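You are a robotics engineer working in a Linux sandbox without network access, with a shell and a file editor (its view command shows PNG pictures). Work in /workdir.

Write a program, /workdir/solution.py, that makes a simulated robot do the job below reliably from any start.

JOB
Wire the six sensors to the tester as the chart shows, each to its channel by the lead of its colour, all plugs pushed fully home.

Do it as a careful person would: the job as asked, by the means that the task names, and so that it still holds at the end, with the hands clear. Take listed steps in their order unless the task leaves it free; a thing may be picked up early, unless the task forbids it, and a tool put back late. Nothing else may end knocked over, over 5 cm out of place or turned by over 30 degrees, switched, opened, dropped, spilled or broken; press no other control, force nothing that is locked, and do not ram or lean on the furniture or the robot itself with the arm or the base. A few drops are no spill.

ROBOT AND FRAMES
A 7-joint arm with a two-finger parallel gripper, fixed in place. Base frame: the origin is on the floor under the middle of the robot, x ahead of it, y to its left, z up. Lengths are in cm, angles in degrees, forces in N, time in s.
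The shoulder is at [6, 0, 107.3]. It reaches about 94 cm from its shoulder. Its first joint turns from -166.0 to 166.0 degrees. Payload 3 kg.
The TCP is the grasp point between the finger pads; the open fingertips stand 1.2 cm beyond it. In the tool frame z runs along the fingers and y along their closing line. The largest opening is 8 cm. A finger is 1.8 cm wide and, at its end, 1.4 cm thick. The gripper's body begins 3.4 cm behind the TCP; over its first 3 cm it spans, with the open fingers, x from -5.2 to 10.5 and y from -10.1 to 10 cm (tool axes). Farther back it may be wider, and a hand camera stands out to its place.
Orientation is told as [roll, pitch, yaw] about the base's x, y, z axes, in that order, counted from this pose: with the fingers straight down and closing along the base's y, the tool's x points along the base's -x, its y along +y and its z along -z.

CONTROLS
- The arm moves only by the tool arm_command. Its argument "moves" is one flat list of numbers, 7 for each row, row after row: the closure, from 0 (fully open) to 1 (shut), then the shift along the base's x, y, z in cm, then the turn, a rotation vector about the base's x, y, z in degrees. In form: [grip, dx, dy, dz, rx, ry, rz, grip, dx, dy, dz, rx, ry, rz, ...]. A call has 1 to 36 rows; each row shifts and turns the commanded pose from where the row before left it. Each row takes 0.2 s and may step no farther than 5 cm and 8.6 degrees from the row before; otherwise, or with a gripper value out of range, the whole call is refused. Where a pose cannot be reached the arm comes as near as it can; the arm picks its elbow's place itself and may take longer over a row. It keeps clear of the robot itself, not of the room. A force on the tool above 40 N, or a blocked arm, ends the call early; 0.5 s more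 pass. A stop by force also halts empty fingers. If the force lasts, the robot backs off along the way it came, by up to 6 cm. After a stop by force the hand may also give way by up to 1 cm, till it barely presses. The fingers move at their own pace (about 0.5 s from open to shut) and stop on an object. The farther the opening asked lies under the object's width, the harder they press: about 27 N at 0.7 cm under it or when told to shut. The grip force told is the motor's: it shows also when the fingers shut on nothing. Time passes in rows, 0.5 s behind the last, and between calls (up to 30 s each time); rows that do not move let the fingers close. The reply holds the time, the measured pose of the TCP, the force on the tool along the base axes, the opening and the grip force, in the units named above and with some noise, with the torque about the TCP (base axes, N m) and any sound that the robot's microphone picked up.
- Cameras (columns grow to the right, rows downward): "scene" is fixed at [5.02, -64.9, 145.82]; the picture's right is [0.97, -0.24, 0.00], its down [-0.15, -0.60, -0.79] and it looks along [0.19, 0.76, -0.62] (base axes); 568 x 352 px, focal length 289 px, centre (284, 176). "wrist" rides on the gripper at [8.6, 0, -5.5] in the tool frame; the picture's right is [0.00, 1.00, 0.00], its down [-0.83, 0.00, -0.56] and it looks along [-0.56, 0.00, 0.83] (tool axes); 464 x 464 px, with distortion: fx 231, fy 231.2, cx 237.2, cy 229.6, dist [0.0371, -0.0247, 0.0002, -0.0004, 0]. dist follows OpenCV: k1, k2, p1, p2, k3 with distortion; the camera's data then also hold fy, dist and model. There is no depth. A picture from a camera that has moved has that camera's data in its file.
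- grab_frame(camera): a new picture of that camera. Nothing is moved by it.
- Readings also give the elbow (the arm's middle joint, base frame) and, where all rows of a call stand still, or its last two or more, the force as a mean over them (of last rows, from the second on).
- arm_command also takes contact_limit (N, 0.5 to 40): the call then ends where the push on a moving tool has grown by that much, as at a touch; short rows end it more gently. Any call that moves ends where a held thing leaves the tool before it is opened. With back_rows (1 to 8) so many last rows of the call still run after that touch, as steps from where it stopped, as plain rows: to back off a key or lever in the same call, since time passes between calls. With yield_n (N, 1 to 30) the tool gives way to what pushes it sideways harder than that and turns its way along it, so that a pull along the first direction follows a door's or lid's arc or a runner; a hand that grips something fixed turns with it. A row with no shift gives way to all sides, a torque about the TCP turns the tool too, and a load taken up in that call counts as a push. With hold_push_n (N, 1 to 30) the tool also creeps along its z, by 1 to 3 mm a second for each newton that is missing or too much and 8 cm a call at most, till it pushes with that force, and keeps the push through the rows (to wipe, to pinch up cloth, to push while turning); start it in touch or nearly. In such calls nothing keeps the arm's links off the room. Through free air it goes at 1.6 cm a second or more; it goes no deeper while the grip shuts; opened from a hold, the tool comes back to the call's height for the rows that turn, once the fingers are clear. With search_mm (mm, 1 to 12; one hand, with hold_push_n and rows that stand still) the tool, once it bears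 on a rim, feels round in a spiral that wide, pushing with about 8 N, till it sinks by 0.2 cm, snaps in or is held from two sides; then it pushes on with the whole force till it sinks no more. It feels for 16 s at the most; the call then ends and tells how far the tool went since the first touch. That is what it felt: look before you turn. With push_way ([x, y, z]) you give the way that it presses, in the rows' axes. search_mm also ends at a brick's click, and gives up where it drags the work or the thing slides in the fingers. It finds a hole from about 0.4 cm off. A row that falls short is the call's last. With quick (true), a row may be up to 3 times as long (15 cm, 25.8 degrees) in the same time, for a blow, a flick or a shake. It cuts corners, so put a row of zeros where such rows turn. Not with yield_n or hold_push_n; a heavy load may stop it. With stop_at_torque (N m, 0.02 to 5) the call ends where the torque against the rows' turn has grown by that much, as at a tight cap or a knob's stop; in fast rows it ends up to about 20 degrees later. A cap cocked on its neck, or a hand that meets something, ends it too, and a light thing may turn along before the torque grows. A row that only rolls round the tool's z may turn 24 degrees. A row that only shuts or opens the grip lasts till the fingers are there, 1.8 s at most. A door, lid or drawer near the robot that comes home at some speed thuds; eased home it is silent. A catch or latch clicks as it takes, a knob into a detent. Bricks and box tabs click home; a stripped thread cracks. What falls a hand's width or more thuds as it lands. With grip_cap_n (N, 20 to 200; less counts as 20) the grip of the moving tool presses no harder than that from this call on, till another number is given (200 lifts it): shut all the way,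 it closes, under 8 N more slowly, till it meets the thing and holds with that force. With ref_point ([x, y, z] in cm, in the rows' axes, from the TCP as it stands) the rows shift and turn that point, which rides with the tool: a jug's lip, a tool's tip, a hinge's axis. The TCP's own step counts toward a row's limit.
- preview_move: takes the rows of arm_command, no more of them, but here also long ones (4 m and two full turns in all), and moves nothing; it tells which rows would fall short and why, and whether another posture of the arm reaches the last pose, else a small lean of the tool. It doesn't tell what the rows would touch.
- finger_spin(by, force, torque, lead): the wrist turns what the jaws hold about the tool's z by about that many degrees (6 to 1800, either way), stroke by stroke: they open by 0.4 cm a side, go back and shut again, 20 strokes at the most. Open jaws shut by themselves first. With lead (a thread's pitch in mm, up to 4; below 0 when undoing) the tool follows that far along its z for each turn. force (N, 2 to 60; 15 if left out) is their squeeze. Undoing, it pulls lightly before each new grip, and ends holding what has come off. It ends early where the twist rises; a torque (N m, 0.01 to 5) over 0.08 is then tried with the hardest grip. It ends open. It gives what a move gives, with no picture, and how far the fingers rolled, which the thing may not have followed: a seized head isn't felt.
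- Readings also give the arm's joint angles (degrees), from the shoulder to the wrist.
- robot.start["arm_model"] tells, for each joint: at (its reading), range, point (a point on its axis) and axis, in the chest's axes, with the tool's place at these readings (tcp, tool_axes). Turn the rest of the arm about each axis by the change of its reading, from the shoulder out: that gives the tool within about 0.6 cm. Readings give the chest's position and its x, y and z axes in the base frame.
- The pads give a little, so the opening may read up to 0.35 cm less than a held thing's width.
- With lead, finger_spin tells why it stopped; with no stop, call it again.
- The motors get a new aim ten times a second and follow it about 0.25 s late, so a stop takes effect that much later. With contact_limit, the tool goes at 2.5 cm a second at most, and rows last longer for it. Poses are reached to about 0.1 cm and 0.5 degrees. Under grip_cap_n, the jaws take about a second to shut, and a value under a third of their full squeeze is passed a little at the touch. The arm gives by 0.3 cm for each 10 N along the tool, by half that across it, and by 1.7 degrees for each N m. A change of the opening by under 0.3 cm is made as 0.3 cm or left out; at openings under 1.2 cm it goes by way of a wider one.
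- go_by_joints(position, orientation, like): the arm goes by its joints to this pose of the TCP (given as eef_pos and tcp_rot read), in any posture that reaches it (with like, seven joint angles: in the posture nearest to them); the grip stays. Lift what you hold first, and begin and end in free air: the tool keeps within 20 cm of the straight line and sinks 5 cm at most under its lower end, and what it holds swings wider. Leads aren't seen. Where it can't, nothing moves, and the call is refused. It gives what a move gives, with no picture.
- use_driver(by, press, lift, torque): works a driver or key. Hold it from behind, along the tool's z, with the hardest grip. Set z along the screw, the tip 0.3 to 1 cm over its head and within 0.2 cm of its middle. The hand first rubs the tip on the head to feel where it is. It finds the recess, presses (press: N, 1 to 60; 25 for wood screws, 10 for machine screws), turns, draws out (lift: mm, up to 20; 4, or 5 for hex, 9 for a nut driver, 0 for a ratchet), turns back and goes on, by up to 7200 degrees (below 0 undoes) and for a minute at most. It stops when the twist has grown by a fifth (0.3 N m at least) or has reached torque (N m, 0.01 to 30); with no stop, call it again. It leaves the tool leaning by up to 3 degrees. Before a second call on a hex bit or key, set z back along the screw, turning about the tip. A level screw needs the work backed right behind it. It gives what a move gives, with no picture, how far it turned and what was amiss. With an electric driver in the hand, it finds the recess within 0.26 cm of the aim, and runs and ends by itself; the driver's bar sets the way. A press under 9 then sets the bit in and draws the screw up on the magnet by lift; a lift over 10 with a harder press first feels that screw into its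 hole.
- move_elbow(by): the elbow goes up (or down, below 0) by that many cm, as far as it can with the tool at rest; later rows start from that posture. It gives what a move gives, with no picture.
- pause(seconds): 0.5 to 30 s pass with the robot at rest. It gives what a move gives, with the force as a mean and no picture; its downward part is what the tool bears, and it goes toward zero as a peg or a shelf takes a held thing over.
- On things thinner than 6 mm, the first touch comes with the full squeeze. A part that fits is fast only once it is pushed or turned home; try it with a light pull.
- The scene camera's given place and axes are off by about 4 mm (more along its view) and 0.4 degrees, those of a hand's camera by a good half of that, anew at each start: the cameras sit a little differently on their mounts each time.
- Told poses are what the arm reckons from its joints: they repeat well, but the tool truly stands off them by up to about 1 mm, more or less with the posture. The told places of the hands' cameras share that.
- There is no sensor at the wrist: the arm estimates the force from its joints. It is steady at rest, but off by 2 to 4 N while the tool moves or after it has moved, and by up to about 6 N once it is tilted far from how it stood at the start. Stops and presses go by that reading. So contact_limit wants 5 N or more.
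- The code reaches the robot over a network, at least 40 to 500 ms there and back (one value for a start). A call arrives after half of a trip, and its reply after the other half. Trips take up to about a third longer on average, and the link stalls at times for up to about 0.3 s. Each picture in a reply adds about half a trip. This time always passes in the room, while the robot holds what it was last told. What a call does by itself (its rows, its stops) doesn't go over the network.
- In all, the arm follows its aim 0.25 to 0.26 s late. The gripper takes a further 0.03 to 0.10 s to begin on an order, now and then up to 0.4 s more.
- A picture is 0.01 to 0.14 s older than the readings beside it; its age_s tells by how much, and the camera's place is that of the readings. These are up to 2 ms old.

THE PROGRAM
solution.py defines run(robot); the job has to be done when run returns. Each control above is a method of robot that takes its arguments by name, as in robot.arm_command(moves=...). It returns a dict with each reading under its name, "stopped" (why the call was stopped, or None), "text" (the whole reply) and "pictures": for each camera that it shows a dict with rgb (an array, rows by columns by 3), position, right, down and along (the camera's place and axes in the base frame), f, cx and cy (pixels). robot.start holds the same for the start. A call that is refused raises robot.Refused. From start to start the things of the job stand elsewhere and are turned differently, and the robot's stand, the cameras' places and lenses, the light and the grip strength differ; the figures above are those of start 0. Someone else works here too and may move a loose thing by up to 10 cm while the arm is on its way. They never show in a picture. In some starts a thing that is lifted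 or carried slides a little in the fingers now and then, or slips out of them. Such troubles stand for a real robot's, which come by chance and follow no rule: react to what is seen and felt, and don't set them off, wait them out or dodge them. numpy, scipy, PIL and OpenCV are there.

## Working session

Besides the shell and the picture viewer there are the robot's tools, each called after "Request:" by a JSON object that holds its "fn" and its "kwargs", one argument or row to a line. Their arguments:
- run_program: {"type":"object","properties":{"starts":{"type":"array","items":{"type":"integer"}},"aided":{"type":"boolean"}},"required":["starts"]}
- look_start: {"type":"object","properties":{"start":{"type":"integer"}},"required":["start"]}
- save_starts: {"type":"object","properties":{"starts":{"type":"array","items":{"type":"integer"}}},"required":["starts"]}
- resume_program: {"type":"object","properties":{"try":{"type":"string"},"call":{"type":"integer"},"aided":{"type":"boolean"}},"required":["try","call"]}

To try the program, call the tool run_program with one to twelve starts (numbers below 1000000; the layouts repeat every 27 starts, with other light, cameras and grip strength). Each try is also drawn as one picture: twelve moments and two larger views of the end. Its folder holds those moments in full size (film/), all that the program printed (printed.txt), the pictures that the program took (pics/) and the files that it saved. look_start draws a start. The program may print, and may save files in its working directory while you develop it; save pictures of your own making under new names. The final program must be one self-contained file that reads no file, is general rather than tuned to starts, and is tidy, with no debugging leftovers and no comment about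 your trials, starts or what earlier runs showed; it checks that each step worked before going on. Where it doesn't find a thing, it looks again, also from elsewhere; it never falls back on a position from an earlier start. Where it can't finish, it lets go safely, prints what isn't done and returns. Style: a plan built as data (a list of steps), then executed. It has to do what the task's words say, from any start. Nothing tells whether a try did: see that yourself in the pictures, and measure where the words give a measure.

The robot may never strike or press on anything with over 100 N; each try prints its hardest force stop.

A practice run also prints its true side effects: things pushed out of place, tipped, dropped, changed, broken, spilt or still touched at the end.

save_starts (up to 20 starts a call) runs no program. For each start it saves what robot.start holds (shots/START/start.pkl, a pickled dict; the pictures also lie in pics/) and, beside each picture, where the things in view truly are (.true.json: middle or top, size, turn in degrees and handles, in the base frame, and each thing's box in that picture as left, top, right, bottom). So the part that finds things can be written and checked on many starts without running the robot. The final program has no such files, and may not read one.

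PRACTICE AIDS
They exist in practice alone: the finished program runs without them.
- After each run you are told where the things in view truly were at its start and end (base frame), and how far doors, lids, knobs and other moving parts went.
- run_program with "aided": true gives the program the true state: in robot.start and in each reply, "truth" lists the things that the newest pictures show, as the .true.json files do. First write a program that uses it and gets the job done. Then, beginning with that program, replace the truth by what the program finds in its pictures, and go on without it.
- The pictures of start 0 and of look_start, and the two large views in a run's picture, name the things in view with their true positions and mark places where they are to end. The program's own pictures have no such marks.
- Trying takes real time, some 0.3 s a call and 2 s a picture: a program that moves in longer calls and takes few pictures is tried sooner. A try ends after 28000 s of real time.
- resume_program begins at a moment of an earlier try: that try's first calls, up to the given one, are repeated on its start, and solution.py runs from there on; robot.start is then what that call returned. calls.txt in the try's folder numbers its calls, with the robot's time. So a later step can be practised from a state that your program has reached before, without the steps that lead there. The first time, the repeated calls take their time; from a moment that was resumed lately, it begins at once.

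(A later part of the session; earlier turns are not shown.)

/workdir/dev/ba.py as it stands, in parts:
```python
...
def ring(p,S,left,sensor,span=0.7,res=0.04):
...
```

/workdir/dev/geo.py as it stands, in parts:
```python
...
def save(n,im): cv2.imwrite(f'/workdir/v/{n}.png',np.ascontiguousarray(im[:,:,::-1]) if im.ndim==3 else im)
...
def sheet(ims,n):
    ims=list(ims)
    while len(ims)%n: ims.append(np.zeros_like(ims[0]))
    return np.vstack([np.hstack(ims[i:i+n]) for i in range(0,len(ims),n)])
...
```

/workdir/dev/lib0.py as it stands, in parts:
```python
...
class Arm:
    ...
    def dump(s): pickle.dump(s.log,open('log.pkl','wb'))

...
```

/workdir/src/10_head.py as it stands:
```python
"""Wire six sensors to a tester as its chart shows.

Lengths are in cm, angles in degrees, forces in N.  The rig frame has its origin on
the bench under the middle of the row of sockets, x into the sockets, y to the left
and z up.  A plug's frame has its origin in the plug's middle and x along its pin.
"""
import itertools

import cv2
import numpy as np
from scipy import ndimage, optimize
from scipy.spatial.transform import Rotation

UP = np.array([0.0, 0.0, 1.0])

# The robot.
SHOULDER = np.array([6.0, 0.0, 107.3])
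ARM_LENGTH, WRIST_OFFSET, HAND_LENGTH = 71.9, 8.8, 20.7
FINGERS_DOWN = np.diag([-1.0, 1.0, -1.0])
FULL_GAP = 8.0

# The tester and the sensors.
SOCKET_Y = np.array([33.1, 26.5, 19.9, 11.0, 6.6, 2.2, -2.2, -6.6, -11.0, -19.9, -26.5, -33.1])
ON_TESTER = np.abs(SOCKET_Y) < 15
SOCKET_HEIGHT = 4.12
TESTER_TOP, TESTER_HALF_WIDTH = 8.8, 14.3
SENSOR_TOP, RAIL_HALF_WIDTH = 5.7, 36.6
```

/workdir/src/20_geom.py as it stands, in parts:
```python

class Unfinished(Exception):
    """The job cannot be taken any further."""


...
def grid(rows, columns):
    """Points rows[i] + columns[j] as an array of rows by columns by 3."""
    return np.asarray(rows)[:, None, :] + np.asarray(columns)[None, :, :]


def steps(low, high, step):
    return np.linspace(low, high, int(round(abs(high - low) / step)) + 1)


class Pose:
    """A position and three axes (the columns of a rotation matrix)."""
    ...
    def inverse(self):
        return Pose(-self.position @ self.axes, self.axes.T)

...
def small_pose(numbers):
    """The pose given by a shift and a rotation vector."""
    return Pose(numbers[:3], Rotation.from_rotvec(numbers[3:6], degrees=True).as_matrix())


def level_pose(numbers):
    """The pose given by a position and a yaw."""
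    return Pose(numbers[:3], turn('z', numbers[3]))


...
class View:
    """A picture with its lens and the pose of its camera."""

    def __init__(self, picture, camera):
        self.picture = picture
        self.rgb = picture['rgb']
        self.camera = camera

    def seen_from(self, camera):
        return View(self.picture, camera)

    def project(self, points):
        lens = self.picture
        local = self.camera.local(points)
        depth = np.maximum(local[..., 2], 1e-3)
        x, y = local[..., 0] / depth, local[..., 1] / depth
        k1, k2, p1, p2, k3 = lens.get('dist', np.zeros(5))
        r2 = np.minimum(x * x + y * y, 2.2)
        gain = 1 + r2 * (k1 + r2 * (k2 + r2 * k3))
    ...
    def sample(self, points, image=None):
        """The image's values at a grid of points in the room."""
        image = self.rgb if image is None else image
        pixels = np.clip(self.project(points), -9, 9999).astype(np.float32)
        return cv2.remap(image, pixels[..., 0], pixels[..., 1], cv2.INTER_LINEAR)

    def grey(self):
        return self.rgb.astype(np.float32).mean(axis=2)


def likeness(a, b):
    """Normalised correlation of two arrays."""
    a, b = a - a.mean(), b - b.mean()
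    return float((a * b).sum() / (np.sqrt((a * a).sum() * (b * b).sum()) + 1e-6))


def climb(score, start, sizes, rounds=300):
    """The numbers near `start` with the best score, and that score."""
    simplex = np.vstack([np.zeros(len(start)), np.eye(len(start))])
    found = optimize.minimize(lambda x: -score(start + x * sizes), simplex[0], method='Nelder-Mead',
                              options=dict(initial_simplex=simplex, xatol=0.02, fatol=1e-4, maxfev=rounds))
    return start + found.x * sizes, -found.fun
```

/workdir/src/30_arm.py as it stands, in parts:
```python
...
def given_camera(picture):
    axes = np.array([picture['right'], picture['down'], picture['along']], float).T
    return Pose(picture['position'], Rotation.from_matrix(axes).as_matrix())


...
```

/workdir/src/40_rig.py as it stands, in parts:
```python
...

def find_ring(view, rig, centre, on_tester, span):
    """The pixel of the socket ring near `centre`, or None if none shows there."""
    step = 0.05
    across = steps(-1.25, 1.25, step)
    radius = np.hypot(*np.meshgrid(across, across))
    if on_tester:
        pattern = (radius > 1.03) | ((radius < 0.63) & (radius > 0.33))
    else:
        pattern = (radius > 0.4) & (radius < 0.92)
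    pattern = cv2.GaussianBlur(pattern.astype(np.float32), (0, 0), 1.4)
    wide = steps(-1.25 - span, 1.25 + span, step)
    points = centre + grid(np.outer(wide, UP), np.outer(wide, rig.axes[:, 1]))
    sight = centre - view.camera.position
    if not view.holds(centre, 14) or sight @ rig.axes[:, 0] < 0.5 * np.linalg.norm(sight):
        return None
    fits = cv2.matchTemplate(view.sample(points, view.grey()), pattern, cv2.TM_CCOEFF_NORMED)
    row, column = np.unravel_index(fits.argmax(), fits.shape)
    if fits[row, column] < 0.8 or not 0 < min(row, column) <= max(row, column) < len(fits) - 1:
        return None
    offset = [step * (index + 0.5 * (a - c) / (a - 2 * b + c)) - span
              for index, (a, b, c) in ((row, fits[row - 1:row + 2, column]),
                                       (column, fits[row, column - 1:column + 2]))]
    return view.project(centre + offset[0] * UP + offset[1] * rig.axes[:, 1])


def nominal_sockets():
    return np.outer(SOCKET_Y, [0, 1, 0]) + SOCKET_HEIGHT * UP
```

View /workdir/v/a.png

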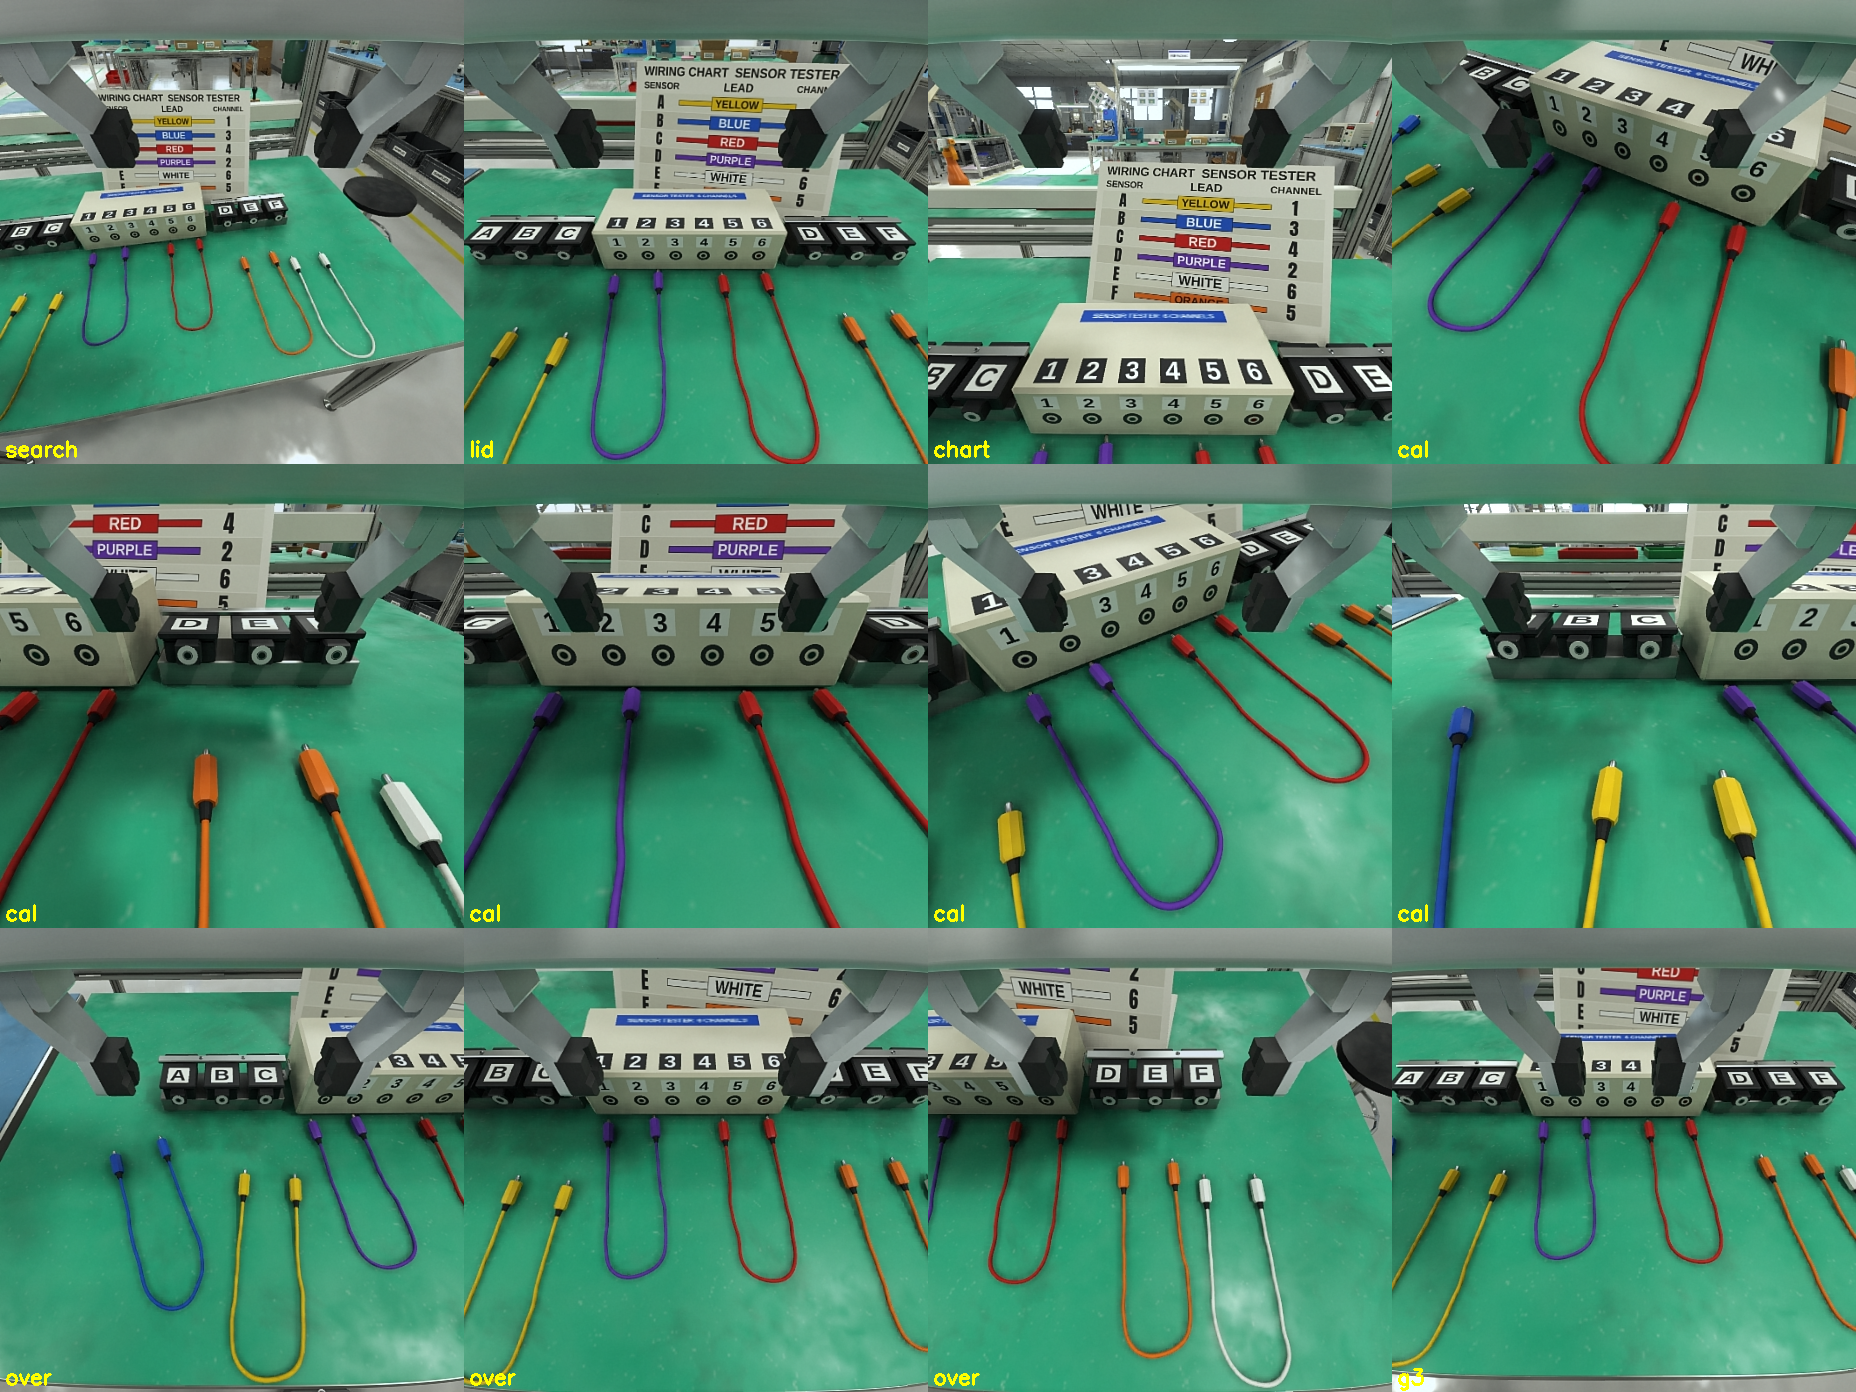

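```bash
cd /workdir && cat >> src/40_rig.py <<'E'


def find_pad_edges(view, lightest):
    """Edges of the open finger pads: where each is in the tool frame, and its pixel and normal."""
    edges = []
    for side in (1, -1):
        for point, normal, length in PAD_EDGES:
            point, normal = np.array(point) * [1, side, 1], np.array(normal) * [1, side, 1]
            across = steps(-0.45, 0.45, 0.01)
            along = np.outer(steps(-length, length, 0.05) / 2, np.cross(normal, [1, 0, 0]))
            profile = view.sample(point + grid(along, np.outer(across, normal)), lightest).mean(axis=0)
            rise = np.maximum(np.gradient(ndimage.gaussian_filter1d(profile, 2)), 1e-6)
            weight = rise ** 2 * (np.abs(across - across[rise.argmax()]) < 0.065)
            pixel = view.project(point + normal * (across @ weight) / weight.sum())
            way = view.project(point + 0.01 * normal) - view.project(point)
            edges.append((point, pixel, way / np.linalg.norm(way)))
    return edges


def calibrate(views, lightest, rig):
    """The camera's pose on the tool and the rig's pose, from socket rings and finger pads."""
    mount = views[0].mount

    def misses(numbers):
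        new_mount = mount @ small_pose(numbers)
        sockets = level_pose(numbers[6:])(SOCKETS)
        seen = [view.mounted(new_mount) for view in views]
        hand = views[0].mounted(new_mount).in_hand()
        return np.concatenate([seen[index].project(sockets[socket]) - pixel for index, socket, pixel in rings]
                              + [[0.7 * (hand.project(point) - pixel) @ way for point, pixel, way in edges],
                                 0.3 * numbers[:6]])

    numbers = np.r_[np.zeros(6), rig.position, rig.yaw]
    edges = []
    for span in (1.2, 0.4, 0.3):
        rig, new_mount = level_pose(numbers[6:]), mount @ small_pose(numbers)
        rings = [(index, socket, find_ring(view.mounted(new_mount), rig, socket, span))
                 for index, view in enumerate(views) for socket in range(len(SOCKETS))]
        rings = [ring for ring in rings if ring[2] is not None]
        if len(rings) < 15:
            return None
        if span < 1:
            edges = find_pad_edges(views[0].mounted(new_mount).in_hand(), lightest)
        numbers = optimize.least_squares(misses, numbers, loss='soft_l1', f_scale=0.3).x
    if np.median(np.abs(misses(numbers))) > 0.5:
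        return None
    return mount @ small_pose(numbers), level_pose(numbers[6:])
E
python3 - <<'E'
import re
p='/workdir/src/40_rig.py'; s=open(p).read()
s=s.replace('''def nominal_sockets():
    return np.outer(SOCKET_Y, [0, 1, 0]) + SOCKET_HEIGHT * UP


''','')
s=s.replace('''def find_ring(view, rig, centre, on_tester, span):
    """The pixel of the socket ring near `centre`, or None if none shows there."""
    step = 0.05
''','''def find_ring(view, rig, socket, span):
    """The pixel of a socket's ring, or None if none shows within `span` of its place."""
    centre = rig(SOCKETS[socket])
    step = 0.05
''').replace("    if on_tester:\n","    if ON_TESTER[socket]:\n")
open(p,'w').write(s)
p='/workdir/src/10_head.py'; s=open(p).read()
s=s.replace('''FULL_GAP = 8.0
''','''FULL_GAP = 8.0
# Edges of an open finger's pad in the tool frame: middle, outward normal, length.
PAD_EDGES = [([0.9, 4.924, 0.2], [0, 1, 0], 0.8), ([0.9, 4.4, 0.965], [0, 0, 1], 0.4),
             ([0.9, 3.6, -1.43], [0, 0, -1], 0.2)]
''').replace('''SOCKET_HEIGHT = 4.12
''','''SOCKET_HEIGHT = 4.12
SOCKETS = np.outer(SOCKET_Y, [0, 1, 0]) + SOCKET_HEIGHT * UP
''')
open(p,'w').write(s)
p='/workdir/src/20_geom.py'; s=open(p).read()
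s=s.replace('''    """A picture with its lens and the pose of its camera."""

    def __init__(self, picture, camera):
        self.picture = picture
        self.rgb = picture['rgb']
        self.camera = camera

    def seen_from(self, camera):
        return View(self.picture, camera)
''','''    """A wrist picture, with the tool's pose and the camera's pose on the tool."""

    def __init__(self, picture, tool, mount):
        self.picture = picture
        self.rgb = picture['rgb']
        self.tool = tool
        self.mount = mount
        self.camera = tool @ mount

    def mounted(self, mount):
        return View(self.picture, self.tool, mount)

    def within(self, frame):
        """The same picture, for points given in another frame."""
        return View(self.picture, frame.inverse() @ self.tool, self.mount)

    def in_hand(self):
        return self.within(self.tool)
''')
open(p,'w').write(s)
E
cat > dev/tst.py <<'E'
import glob
exec(''.join(open(f).read() for f in sorted(glob.glob('/workdir/src/[1-8]*.py'))))
import geo, pickle, json, time
from geo import save, up, sheet
np.set_printoptions(suppress=True,linewidth=200,precision=2)
def loadD(d):
    D=pickle.load(open(glob.glob(f'/workdir/runs/{d}/D.pkl')[0],'rb'))
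    D['m0']=Pose(*D['mount'])
    D['V']=[(t,View(p,Pose(a,b),D['m0'])) for t,p,a,b in D['views']]
    D['G']=[(t,View(p,given_camera(p)@D['m0'].inverse(),D['m0'])) for t,p,a,b in D['views']]
    D['rig0']=level_pose([*D['rig'][0],D['rig'][1]])
    return D
ST=[0,1,3,6,9,10,13,16,20,22,24,26]
E
cat > dev/cal3.py <<'E'
from tst import *
out={}
for s in ST:
  D=loadD(f'007_start{s}')
  for key in 'VG':
    views=[v for t,v in D[key] if t in('cal','lid')]
    M=np.max([v.grey() for t,v in D['V'] if t not in('g0','g3')],axis=0)
    t0=time.time(); m,rig=calibrate(views,M,D['rig0'])
    res=[v.mounted(m).project(rig(SOCKETS[i]))-p for v in views for i in range(12) for p in [find_ring(v.mounted(m),rig,i,0.3)] if p is not None]
    h=views[0].mounted(m).in_hand()
    print(s,key,m.position,rig.position,round(rig.yaw,2),len(res),np.std(res).round(2),np.array([(h.project(a)-b)@c for a,b,c in find_pad_edges(h,M)]),round(time.time()-t0,1))
    out[s,key]=(m.position,m.axes,rig.position,rig.yaw)
pickle.dump(out,open('ba2.pkl','wb'))
E
cd dev && python3 cal3.py
```

```text
0 V [ 8.31  0.05 -4.9 ] [74.46 18.02 74.14] -0.0 39 0.19 [-0.38  1.37  0.7  -0.03  1.52  0.55] 0.9
0 G [ 8.27  0.06 -4.91] [74.42 17.98 74.09] -0.01 39 0.18 [ 0.66  1.55  0.51 -0.21  1.79  0.18] 0.8
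1 V [ 8.65 -0.14 -5.46] [74.54 13.07 74.07] 0.08 38 0.23 [-0.28  0.15  0.01  0.22  0.28 -0.14] 0.8
1 G [ 8.5  -0.02 -5.38] [74.67 13.12 73.96] 0.08 38 0.19 [-0.65  0.74  0.55  5.45  0.84  0.21] 0.9
3 V [ 8.69  0.05 -5.48] [50.45 54.71 74.  ] 45.02 40 0.2 [-2.33 -0.53 -0.36 -0.43 -0.78 -0.01] 0.8
3 G [ 8.52 -0.01 -5.41] [50.65 54.69 73.88] 45.01 41 0.23 [ 2.03  0.4  -0.21  0.6   0.08  0.2 ] 0.8
6 V [ 8.62 -0.36 -5.55] [43.47 47.59 74.02] 44.98 40 0.19 [-1.22 -1.15 -0.23 -1.51 -1.05 -0.26] 0.8
6 G [ 8.48 -0.37 -5.47] [43.58 47.56 73.95] 44.95 40 0.18 [ 2.14 -0.07 -0.24 -0.09 -0.25 -0.15] 0.8
9 V [ 8.71 -0.01 -5.53] [43.38 54.81 74.08] 45.08 39 0.14 [-1.48 -0.06  0.35 -0.2   0.01 -0.31] 0.8
9 G [ 8.77  0.03 -5.59] [43.23 54.84 74.13] 45.08 39 0.15 [-3.14 -0.44  0.2  -0.71 -0.42 -0.45] 0.8
10 V [ 8.5   0.11 -5.55] [47.08 58.42 74.11] 45.02 38 0.28 [ 0.28 -0.1  -0.62  0.28  0.05 -0.79] 0.8
10 G [ 8.4   0.19 -5.47] [47.19 58.52 74.06] 45.02 38 0.2 [-0.04  0.38 -0.1   4.44  0.25 -0.16] 0.9
13 V [ 8.85  0.05 -5.69] [54.08 58.29 74.01] 45.03 39 0.17 [-0.3  -0.25  0.25 -0.33 -0.26 -0.27] 0.8
13 G [ 8.82  0.04 -5.7 ] [53.99 58.26 73.99] 44.94 38 0.1 [ 0.01  0.02 -0.07 -0.09 -0.45 -0.04] 0.8
16 V [ 8.67 -0.18 -5.58] [39.93 58.48 74.12] 45.16 40 0.25 [-1.26 -0.7  -0.24  0.72 -0.02 -0.92] 0.8
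16 G [ 8.73 -0.25 -5.62] [39.82 58.39 74.15] 45.06 40 0.21 [-0.17 -1.3  -0.03 -2.49 -0.75 -0.35] 0.9
20 V [ 8.3  -0.06 -5.05] [79.49  3.11 74.14] 0.07 39 0.13 [-0.12  0.75  0.33 -0.13  1.03  0.14] 0.9
20 G [ 8.37  0.01 -5.09] [79.43  3.16 74.18] 0.06 39 0.13 [-3.31  0.29  0.41  0.53  0.32  0.34] 0.9
22 V [ 8.67  0.12 -5.33] [39.96 58.3  74.08] 44.98 38 0.12 [-0.24  0.39  0.66 -0.01  0.61  0.31] 0.8
22 G [ 8.64  0.13 -5.32] [40.03 58.37 74.07] 44.99 38 0.14 [-0.35  0.61  0.62  1.27  0.64  0.47] 0.8
24 V [ 8.55  0.28 -5.62] [50.49 54.77 74.02] 45.02 39 0.17 [-1.08 -0.77 -0.09 -0.22 -0.52 -0.47] 0.8
24 G [ 8.6   0.32 -5.67] [50.4  54.91 74.09] 45.03 39 0.14 [-3.29 -0.94 -0.32  0.05 -1.05 -0.47] 0.9
26 V [ 8.73 -0.02 -5.72] [54.03 58.27 73.97] 44.96 40 0.23 [ 0.13 -0.51 -0.58 -0.79 -0.46 -0.22] 0.8
26 G [ 8.64 -0.03 -5.69] [54.05 58.17 73.91] 45.04 40 0.18 [ 1.42 -0.37 -0.19  0.31  0.03 -0.34] 0.9
```

```bash
cd /workdir/dev && cat > x.py <<'E'
from tst import *
out=pickle.load(open('ba2.pkl','rb')); ims=[]
for s in ST:
    D=loadD(f'007_start{s}'); m=Pose(*out[s,'V'][:2])
    M=np.max([v.grey() for t,v in D['V'] if t not in('g0','g3')],axis=0)
    v=D['V'][0][1].mounted(m).in_hand()
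    r=[]
    for ys in (steps(5.6,3,0.0125),steps(-3,-5.6,0.0125)):
        im=v.sample(grid(np.outer(steps(-2,1.6,0.0125),[0,0,1]),np.outer(ys,[0,1,0]))+[0.9,0,0],M).astype(np.uint8)
        im=cv2.cvtColor(im,cv2.COLOR_GRAY2RGB)
        c=np.abs(np.abs(ys)-4.924).argmin(); im[::4,c]=[255,0,0]
        for z in (0.965,-1.43): im[int((z+2)/0.0125+.5),::4]=[255,0,0]
        r.append(im)
    ims.append(np.hstack(r))
save('a',sheet(ims,4))
E
python3 x.py
```

```text
(no output)
```

View /workdir/v/a.png

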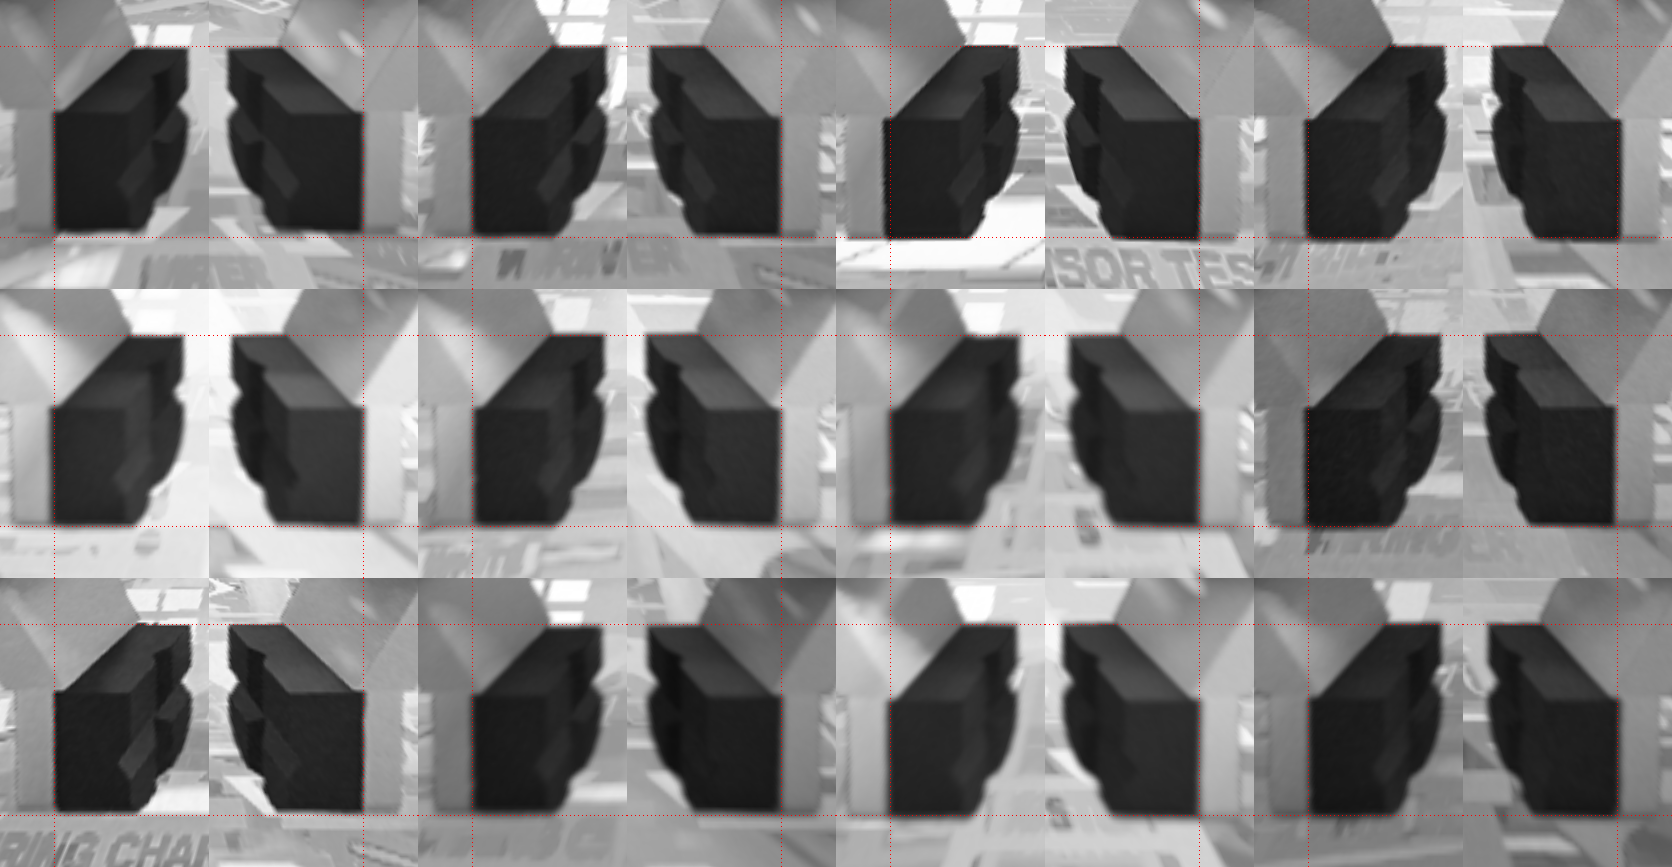

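```bash
cd /workdir && sed -i 's/\[\[0.7 \* (hand.project/[[2 * (hand.project/' src/40_rig.py && cd dev && sed -i "s/for key in 'VG'/for key in 'V'/" cal3.py && python3 cal3.py && cat >> tst.py <<'E'
def cal(s):
    D=loadD(f'007_start{s}'); o=pickle.load(open('/workdir/dev/ba2.pkl','rb'))[s,'V']
    m=Pose(*o[:2]); rig=level_pose([*o[2],o[3]])
    return [(t,v.mounted(m).within(rig)) for t,v in D['V']],rig
E
cat > x.py <<'E'
from tst import *
ims=[]
for s in ST:
    V,rig=cal(s); v=dict(V)['chart']
    u=np.array([np.cos(np.radians(60)),0,np.sin(np.radians(60))])
    P=np.array([27,0,13.8])+grid(np.outer(steps(22,-16,0.15),u),np.outer(steps(36,-36,0.15),[0,1,0]))
    ims.append(v.sample(P))
save('a',sheet(ims,4))
E
python3 x.py
```

```text
0 V [ 8.31  0.05 -4.9 ] [74.46 18.02 74.14] -0.0 39 0.19 [-0.24  1.45  0.53 -0.14  1.58  0.42] 0.9
1 V [ 8.63 -0.14 -5.46] [74.55 13.07 74.07] 0.06 38 0.23 [ 0.03  0.35 -0.14  0.3   0.37 -0.21] 0.9
3 V [ 8.63  0.02 -5.45] [50.49 54.72 73.99] 45.01 40 0.25 [-0.65 -0.2  -0.32 -0.26 -0.51  0.1 ] 0.9
6 V [ 8.55 -0.35 -5.52] [43.49 47.63 74.01] 44.97 40 0.26 [-0.22 -0.72 -0.24 -0.28 -0.69 -0.22] 0.9
9 V [ 8.69 -0.02 -5.52] [43.4  54.81 74.07] 45.07 39 0.16 [-0.85  0.04  0.34 -0.01  0.05 -0.25] 0.9
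10 V [ 8.46  0.11 -5.55] [47.09 58.43 74.11] 45.02 38 0.3 [ 0.82  0.29 -0.91  0.94  0.45 -1.1 ] 1.0
13 V [ 8.85  0.06 -5.69] [54.08 58.29 74.01] 45.02 39 0.17 [-0.35 -0.38  0.32 -0.29 -0.42 -0.11] 1.0
16 V [ 8.67 -0.19 -5.58] [39.94 58.47 74.12] 45.14 40 0.26 [-0.79 -0.57 -0.34  0.4  -0.03 -0.88] 0.9
20 V [ 8.28 -0.06 -5.06] [79.5   3.11 74.14] 0.07 39 0.13 [ 0.2   1.07  0.    0.21  1.35 -0.19] 0.9
22 V [ 8.69  0.12 -5.33] [39.96 58.29 74.08] 44.97 38 0.12 [-0.31  0.22  0.74 -0.3   0.43  0.47] 0.9
24 V [ 8.52  0.27 -5.61] [50.52 54.78 74.02] 45.02 39 0.19 [-0.28 -0.71 -0.08 -0.11 -0.47 -0.35] 0.8
26 V [ 8.7  -0.   -5.72] [54.03 58.28 73.96] 44.96 40 0.24 [ 0.14 -0.32 -0.63 -0.09 -0.29 -0.3 ] 0.9
```

View /workdir/v/a.png

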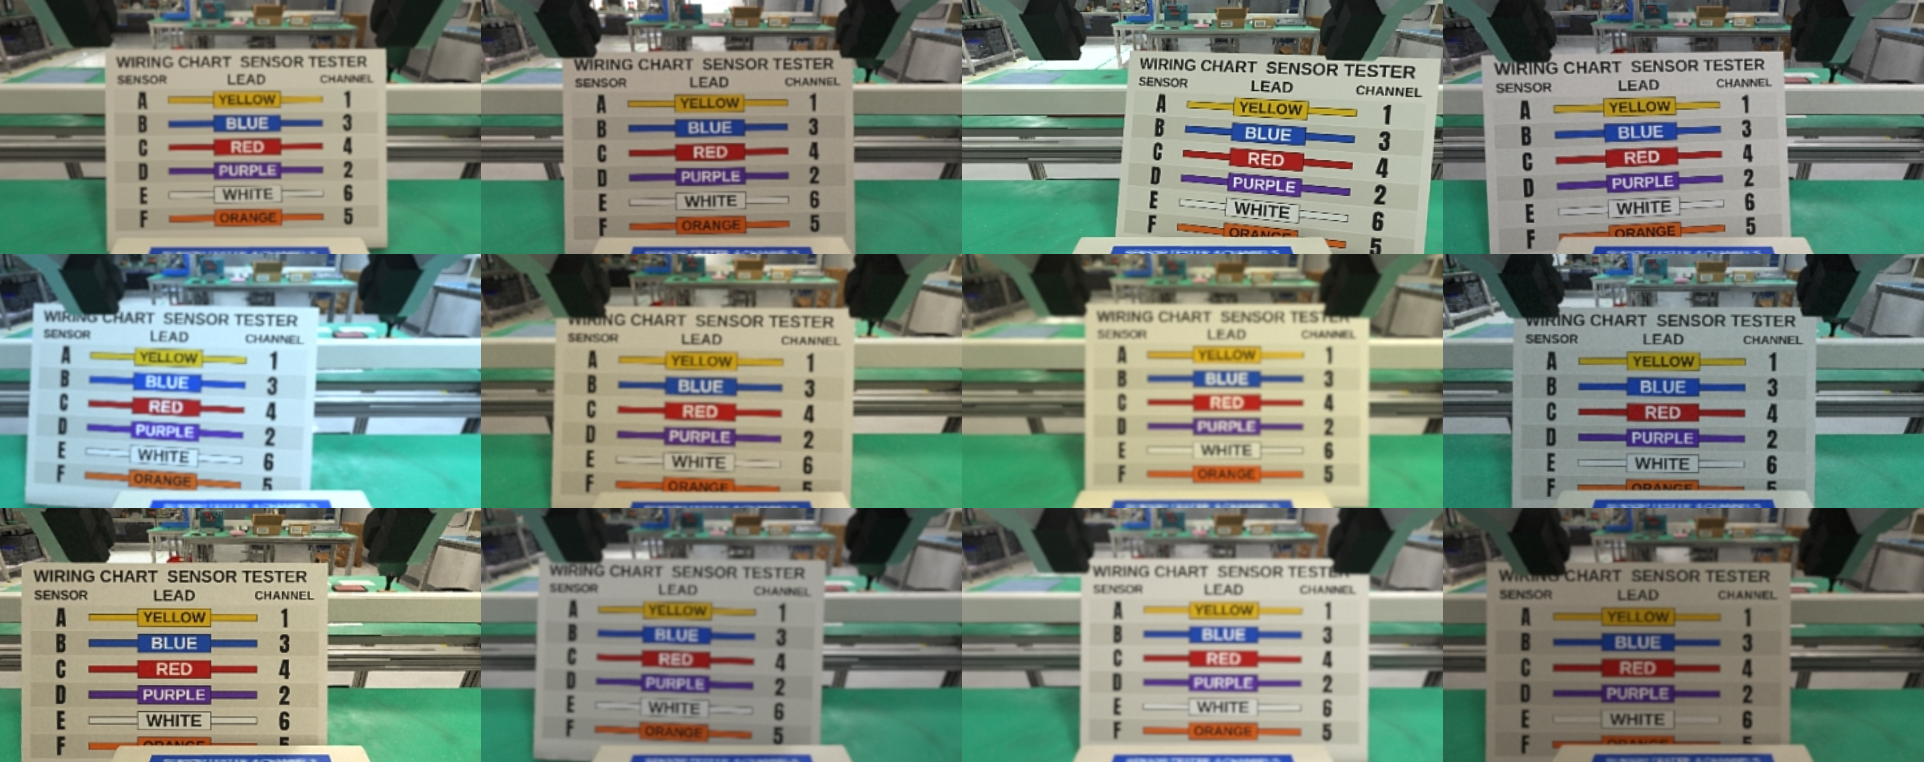

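```bash
cd /workdir && sed -i 's/(\[0.9, 3.6, -1.43\], \[0, 0, -1\], 0.2)/([-0.8, 4.39, -0.53], [0, 0, -1], 0.2)/' src/10_head.py && cat >> src/10_head.py <<'E'
E
python3 - <<'E'
p='/workdir/src/10_head.py'; s=open(p).read()
s=s.replace('''

class Unfinished''','''
# The chart, in a frame at its foot: the way up its face, and its rows and columns.
CHART_SLOPE = np.array([0.5, 0.0, 0.866])
CHART_ROWS = 23.1 - 3.585 * np.arange(6)
LETTER_COLUMN, DIGIT_COLUMN = 15.45, -15.2


class Unfinished''')
open(p,'w').write(s)
E
cat > src/50_chart.py <<'E'


# ---------------------------------------------------------------- the chart

def chart_points(upward, leftward):
    return grid(np.outer(upward, CHART_SLOPE), np.outer(leftward, [0, 1, 0]))


def chart_pattern(step):
    """Points on the chart in its own frame, and how much ink a chart has there."""
    upward, leftward = steps(29.5, 7, step), steps(19, -19, step)
    up, left = np.meshgrid(upward, leftward, indexing='ij')
    ink = np.zeros(up.shape, np.float32)
    blocks = [(28.6, 0, 0.8, 18.4, 0.5)] + [(26.2, column, 0.6, 3.5, 0.5) for column in (15.4, 0, -15.2)]
    for row in CHART_ROWS:
        blocks += [(row, LETTER_COLUMN, 1.2, 0.7, 0.8), (row, DIGIT_COLUMN, 1.2, 0.7, 0.8),
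                   (row, 0, 0.45, 11.6, 0.7), (row, 0, 1.15, 5.0, 0.7)]
    for row, column, half_height, half_width, amount in blocks:
        inside = np.minimum(half_height - np.abs(up - row), half_width - np.abs(left - column))
        ink = np.maximum(ink, amount * np.clip(inside / step + 0.5, 0, 1).astype(np.float32))
    return chart_points(upward, leftward), cv2.GaussianBlur(ink, (0, 0), 0.2 / step)


def find_chart(view):
    """The chart's pose behind the tester, and how well it fits."""
    step = 0.25
    points, ink = chart_pattern(step)
    dark = -view.rgb.min(axis=2).astype(np.float32)
    upward, leftward = steps(31, 5.5, step), steps(44, -44, step)
    grain = np.random.default_rng(0).normal(0, 3, (len(upward), len(leftward))).astype(np.float32)
    matches = []
    for depth, yaw in itertools.product(steps(10, 34, 1.5), steps(-21, 21, 3.0)):
        plane = level_pose([depth, 0, 0, yaw])
        face = view.sample(plane(chart_points(upward, leftward)), dark) + grain
        _, fit, _, (column, row) = cv2.minMaxLoc(cv2.matchTemplate(face, ink, cv2.TM_CCOEFF_NORMED))
        corner = plane(chart_points(upward[[row]], leftward[[column]])[0, 0] - points[0, 0])
        matches.append((fit, [*corner, yaw]))
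    numbers, fit = climb(lambda numbers: likeness(view.sample(level_pose(numbers)(points), dark), ink),
                         np.array(max(matches)[1]), np.array([0.6, 0.3, 0.3, 2.0]))
    return level_pose(numbers), fit
E
cd dev; python3 cal3.py; cat > x.py <<'E'
from tst import *
ims=[]
for s in ST:
    V,rig=cal(s); v=dict(V)['chart']; t0=time.time()
    c,fit=find_chart(v); print(s,c.position,round(c.yaw,1),round(fit,2),round(time.time()-t0,1))
    ims.append(v.sample(c(chart_points(steps(30,2,0.05),steps(20,-20,0.05)))).astype(np.float32))
m=np.mean([im/np.percentile(im,80,axis=(0,1)) for im in ims],0)
save('a',np.hstack([np.clip(m*220,0,255).astype(np.uint8),ims[6].astype(np.uint8)]))
E
python3 x.py
```

```text
0 V [ 8.29  0.05 -4.82] [74.48 18.02 74.06] -0.01 39 0.21 [ 0.06 -0.25 -0.32  0.18 -0.13 -0.37] 0.9
1 V [ 8.63 -0.15 -5.45] [74.55 13.07 74.06] 0.07 38 0.24 [ 0.23  0.19 -0.33  0.36  0.27 -0.42] 0.9
3 V [ 8.63  0.01 -5.44] [50.49 54.72 73.97] 45.01 40 0.26 [-0.48 -0.52 -0.3  -0.37 -0.8   0.09] 0.9
6 V [ 8.55 -0.35 -5.53] [43.49 47.63 74.01] 44.97 40 0.25 [-0.25 -0.56 -0.19 -0.29 -0.52 -0.19] 0.9
9 V [ 8.68 -0.02 -5.52] [43.4  54.81 74.07] 45.07 39 0.17 [-0.75  0.04  0.17 -0.02  0.05 -0.36] 0.8
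10 V [ 8.45  0.11 -5.57] [47.09 58.43 74.12] 45.01 38 0.29 [ 0.97  0.75 -0.74  1.02  0.9  -0.86] 0.9
13 V [ 8.85  0.05 -5.69] [54.07 58.29 74.01] 45.03 39 0.17 [-0.34 -0.25  0.52 -0.46 -0.26  0.01] 0.9
16 V [ 8.67 -0.19 -5.58] [39.94 58.47 74.12] 45.15 40 0.26 [-0.66 -0.51 -0.22  0.32  0.08 -0.76] 0.9
20 V [ 8.27 -0.06 -5.01] [79.51  3.11 74.09] 0.07 39 0.16 [ 0.37  0.11 -0.55  0.38  0.36 -0.73] 0.9
22 V [ 8.68  0.12 -5.3 ] [39.96 58.3  74.06] 44.96 38 0.12 [-0.27 -0.26  0.17 -0.09 -0.1  -0.05] 0.9
24 V [ 8.52  0.28 -5.64] [50.5  54.78 74.04] 45.02 39 0.17 [-0.52 -0.09 -0.07  0.02  0.12 -0.13] 0.8
26 V [ 8.7  -0.   -5.74] [54.03 58.28 73.98] 44.96 40 0.24 [ 0.15  0.09 -0.25 -0.19  0.14  0.03] 0.9Traceback (most recent call last):
  File "/workdir/dev/x.py", line 5, in <module>
    c,fit=find_chart(v); print(s,c.position,round(c.yaw,1),round(fit,2),round(time.time()-t0,1))
          ~~~~~~~~~~^^^
  File "<string>", line 387, in find_chart
  File "<string>", line 375, in chart_pattern
NameError: name 'CHART_ROWS' is not defined
```

View /workdir/v/a.png

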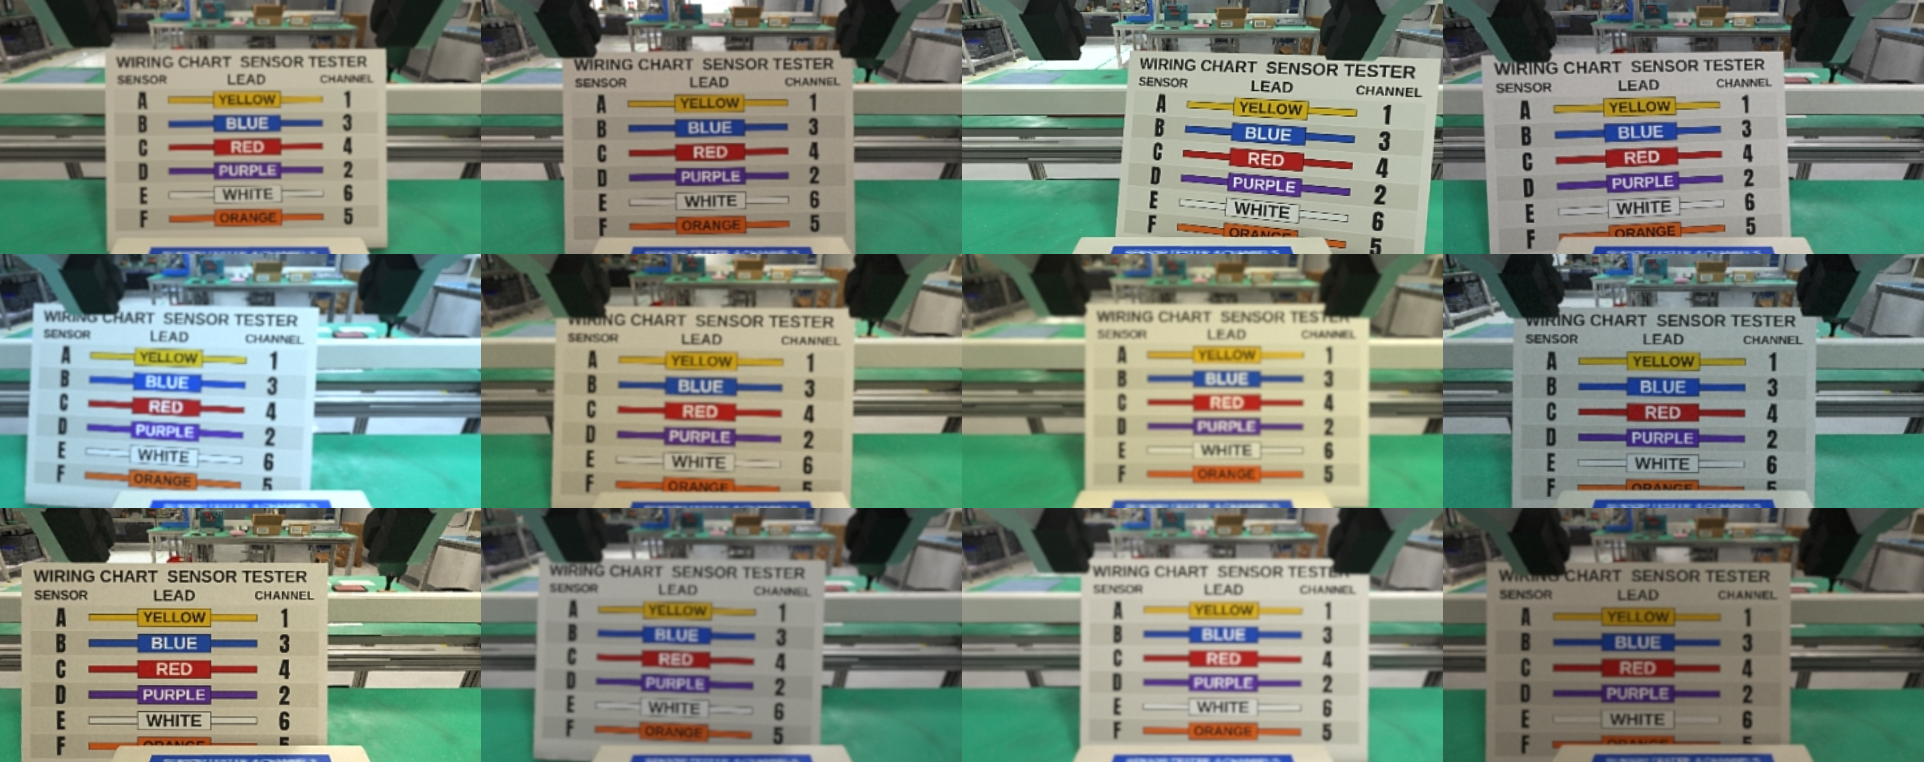

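```bash
cd /workdir && cat >> src/10_head.py <<'E'

# The chart, in a frame at its foot: the way up its face, and its rows and columns.
CHART_SLOPE = np.array([0.5, 0.0, 0.866])
CHART_ROWS = 23.1 - 3.585 * np.arange(6)
LETTER_COLUMN, DIGIT_COLUMN = 15.45, -15.2
E
cd dev; rm ../v/a.png; python3 x.py
```

```text
0 [18.96 -1.05  0.03] 1.0 0.71 1.0
1 [17.15  1.48  0.03] 1.7 0.71 0.8
3 [15.05 -7.41 -0.01] -9.3 0.69 0.8
6 [15.59  5.19 -0.01] 5.1 0.72 0.9
9 [17.02 11.56  0.01] -5.4 0.74 0.8
10 [15.5   3.51  0.03] -2.9 0.7 0.9
13 [18.36 -3.42  0.  ] -0.5 0.71 0.8
16 [15.    3.    0.08] -0.8 0.73 0.9
20 [14.58  9.21 -0.01] -0.3 0.68 0.8
22 [17.5   7.29  0.02] -3.5 0.74 0.7
24 [17.6  -2.83  0.01] -1.0 0.73 0.7
26 [14.84  6.41 -0.07] -0.2 0.71 0.7
```

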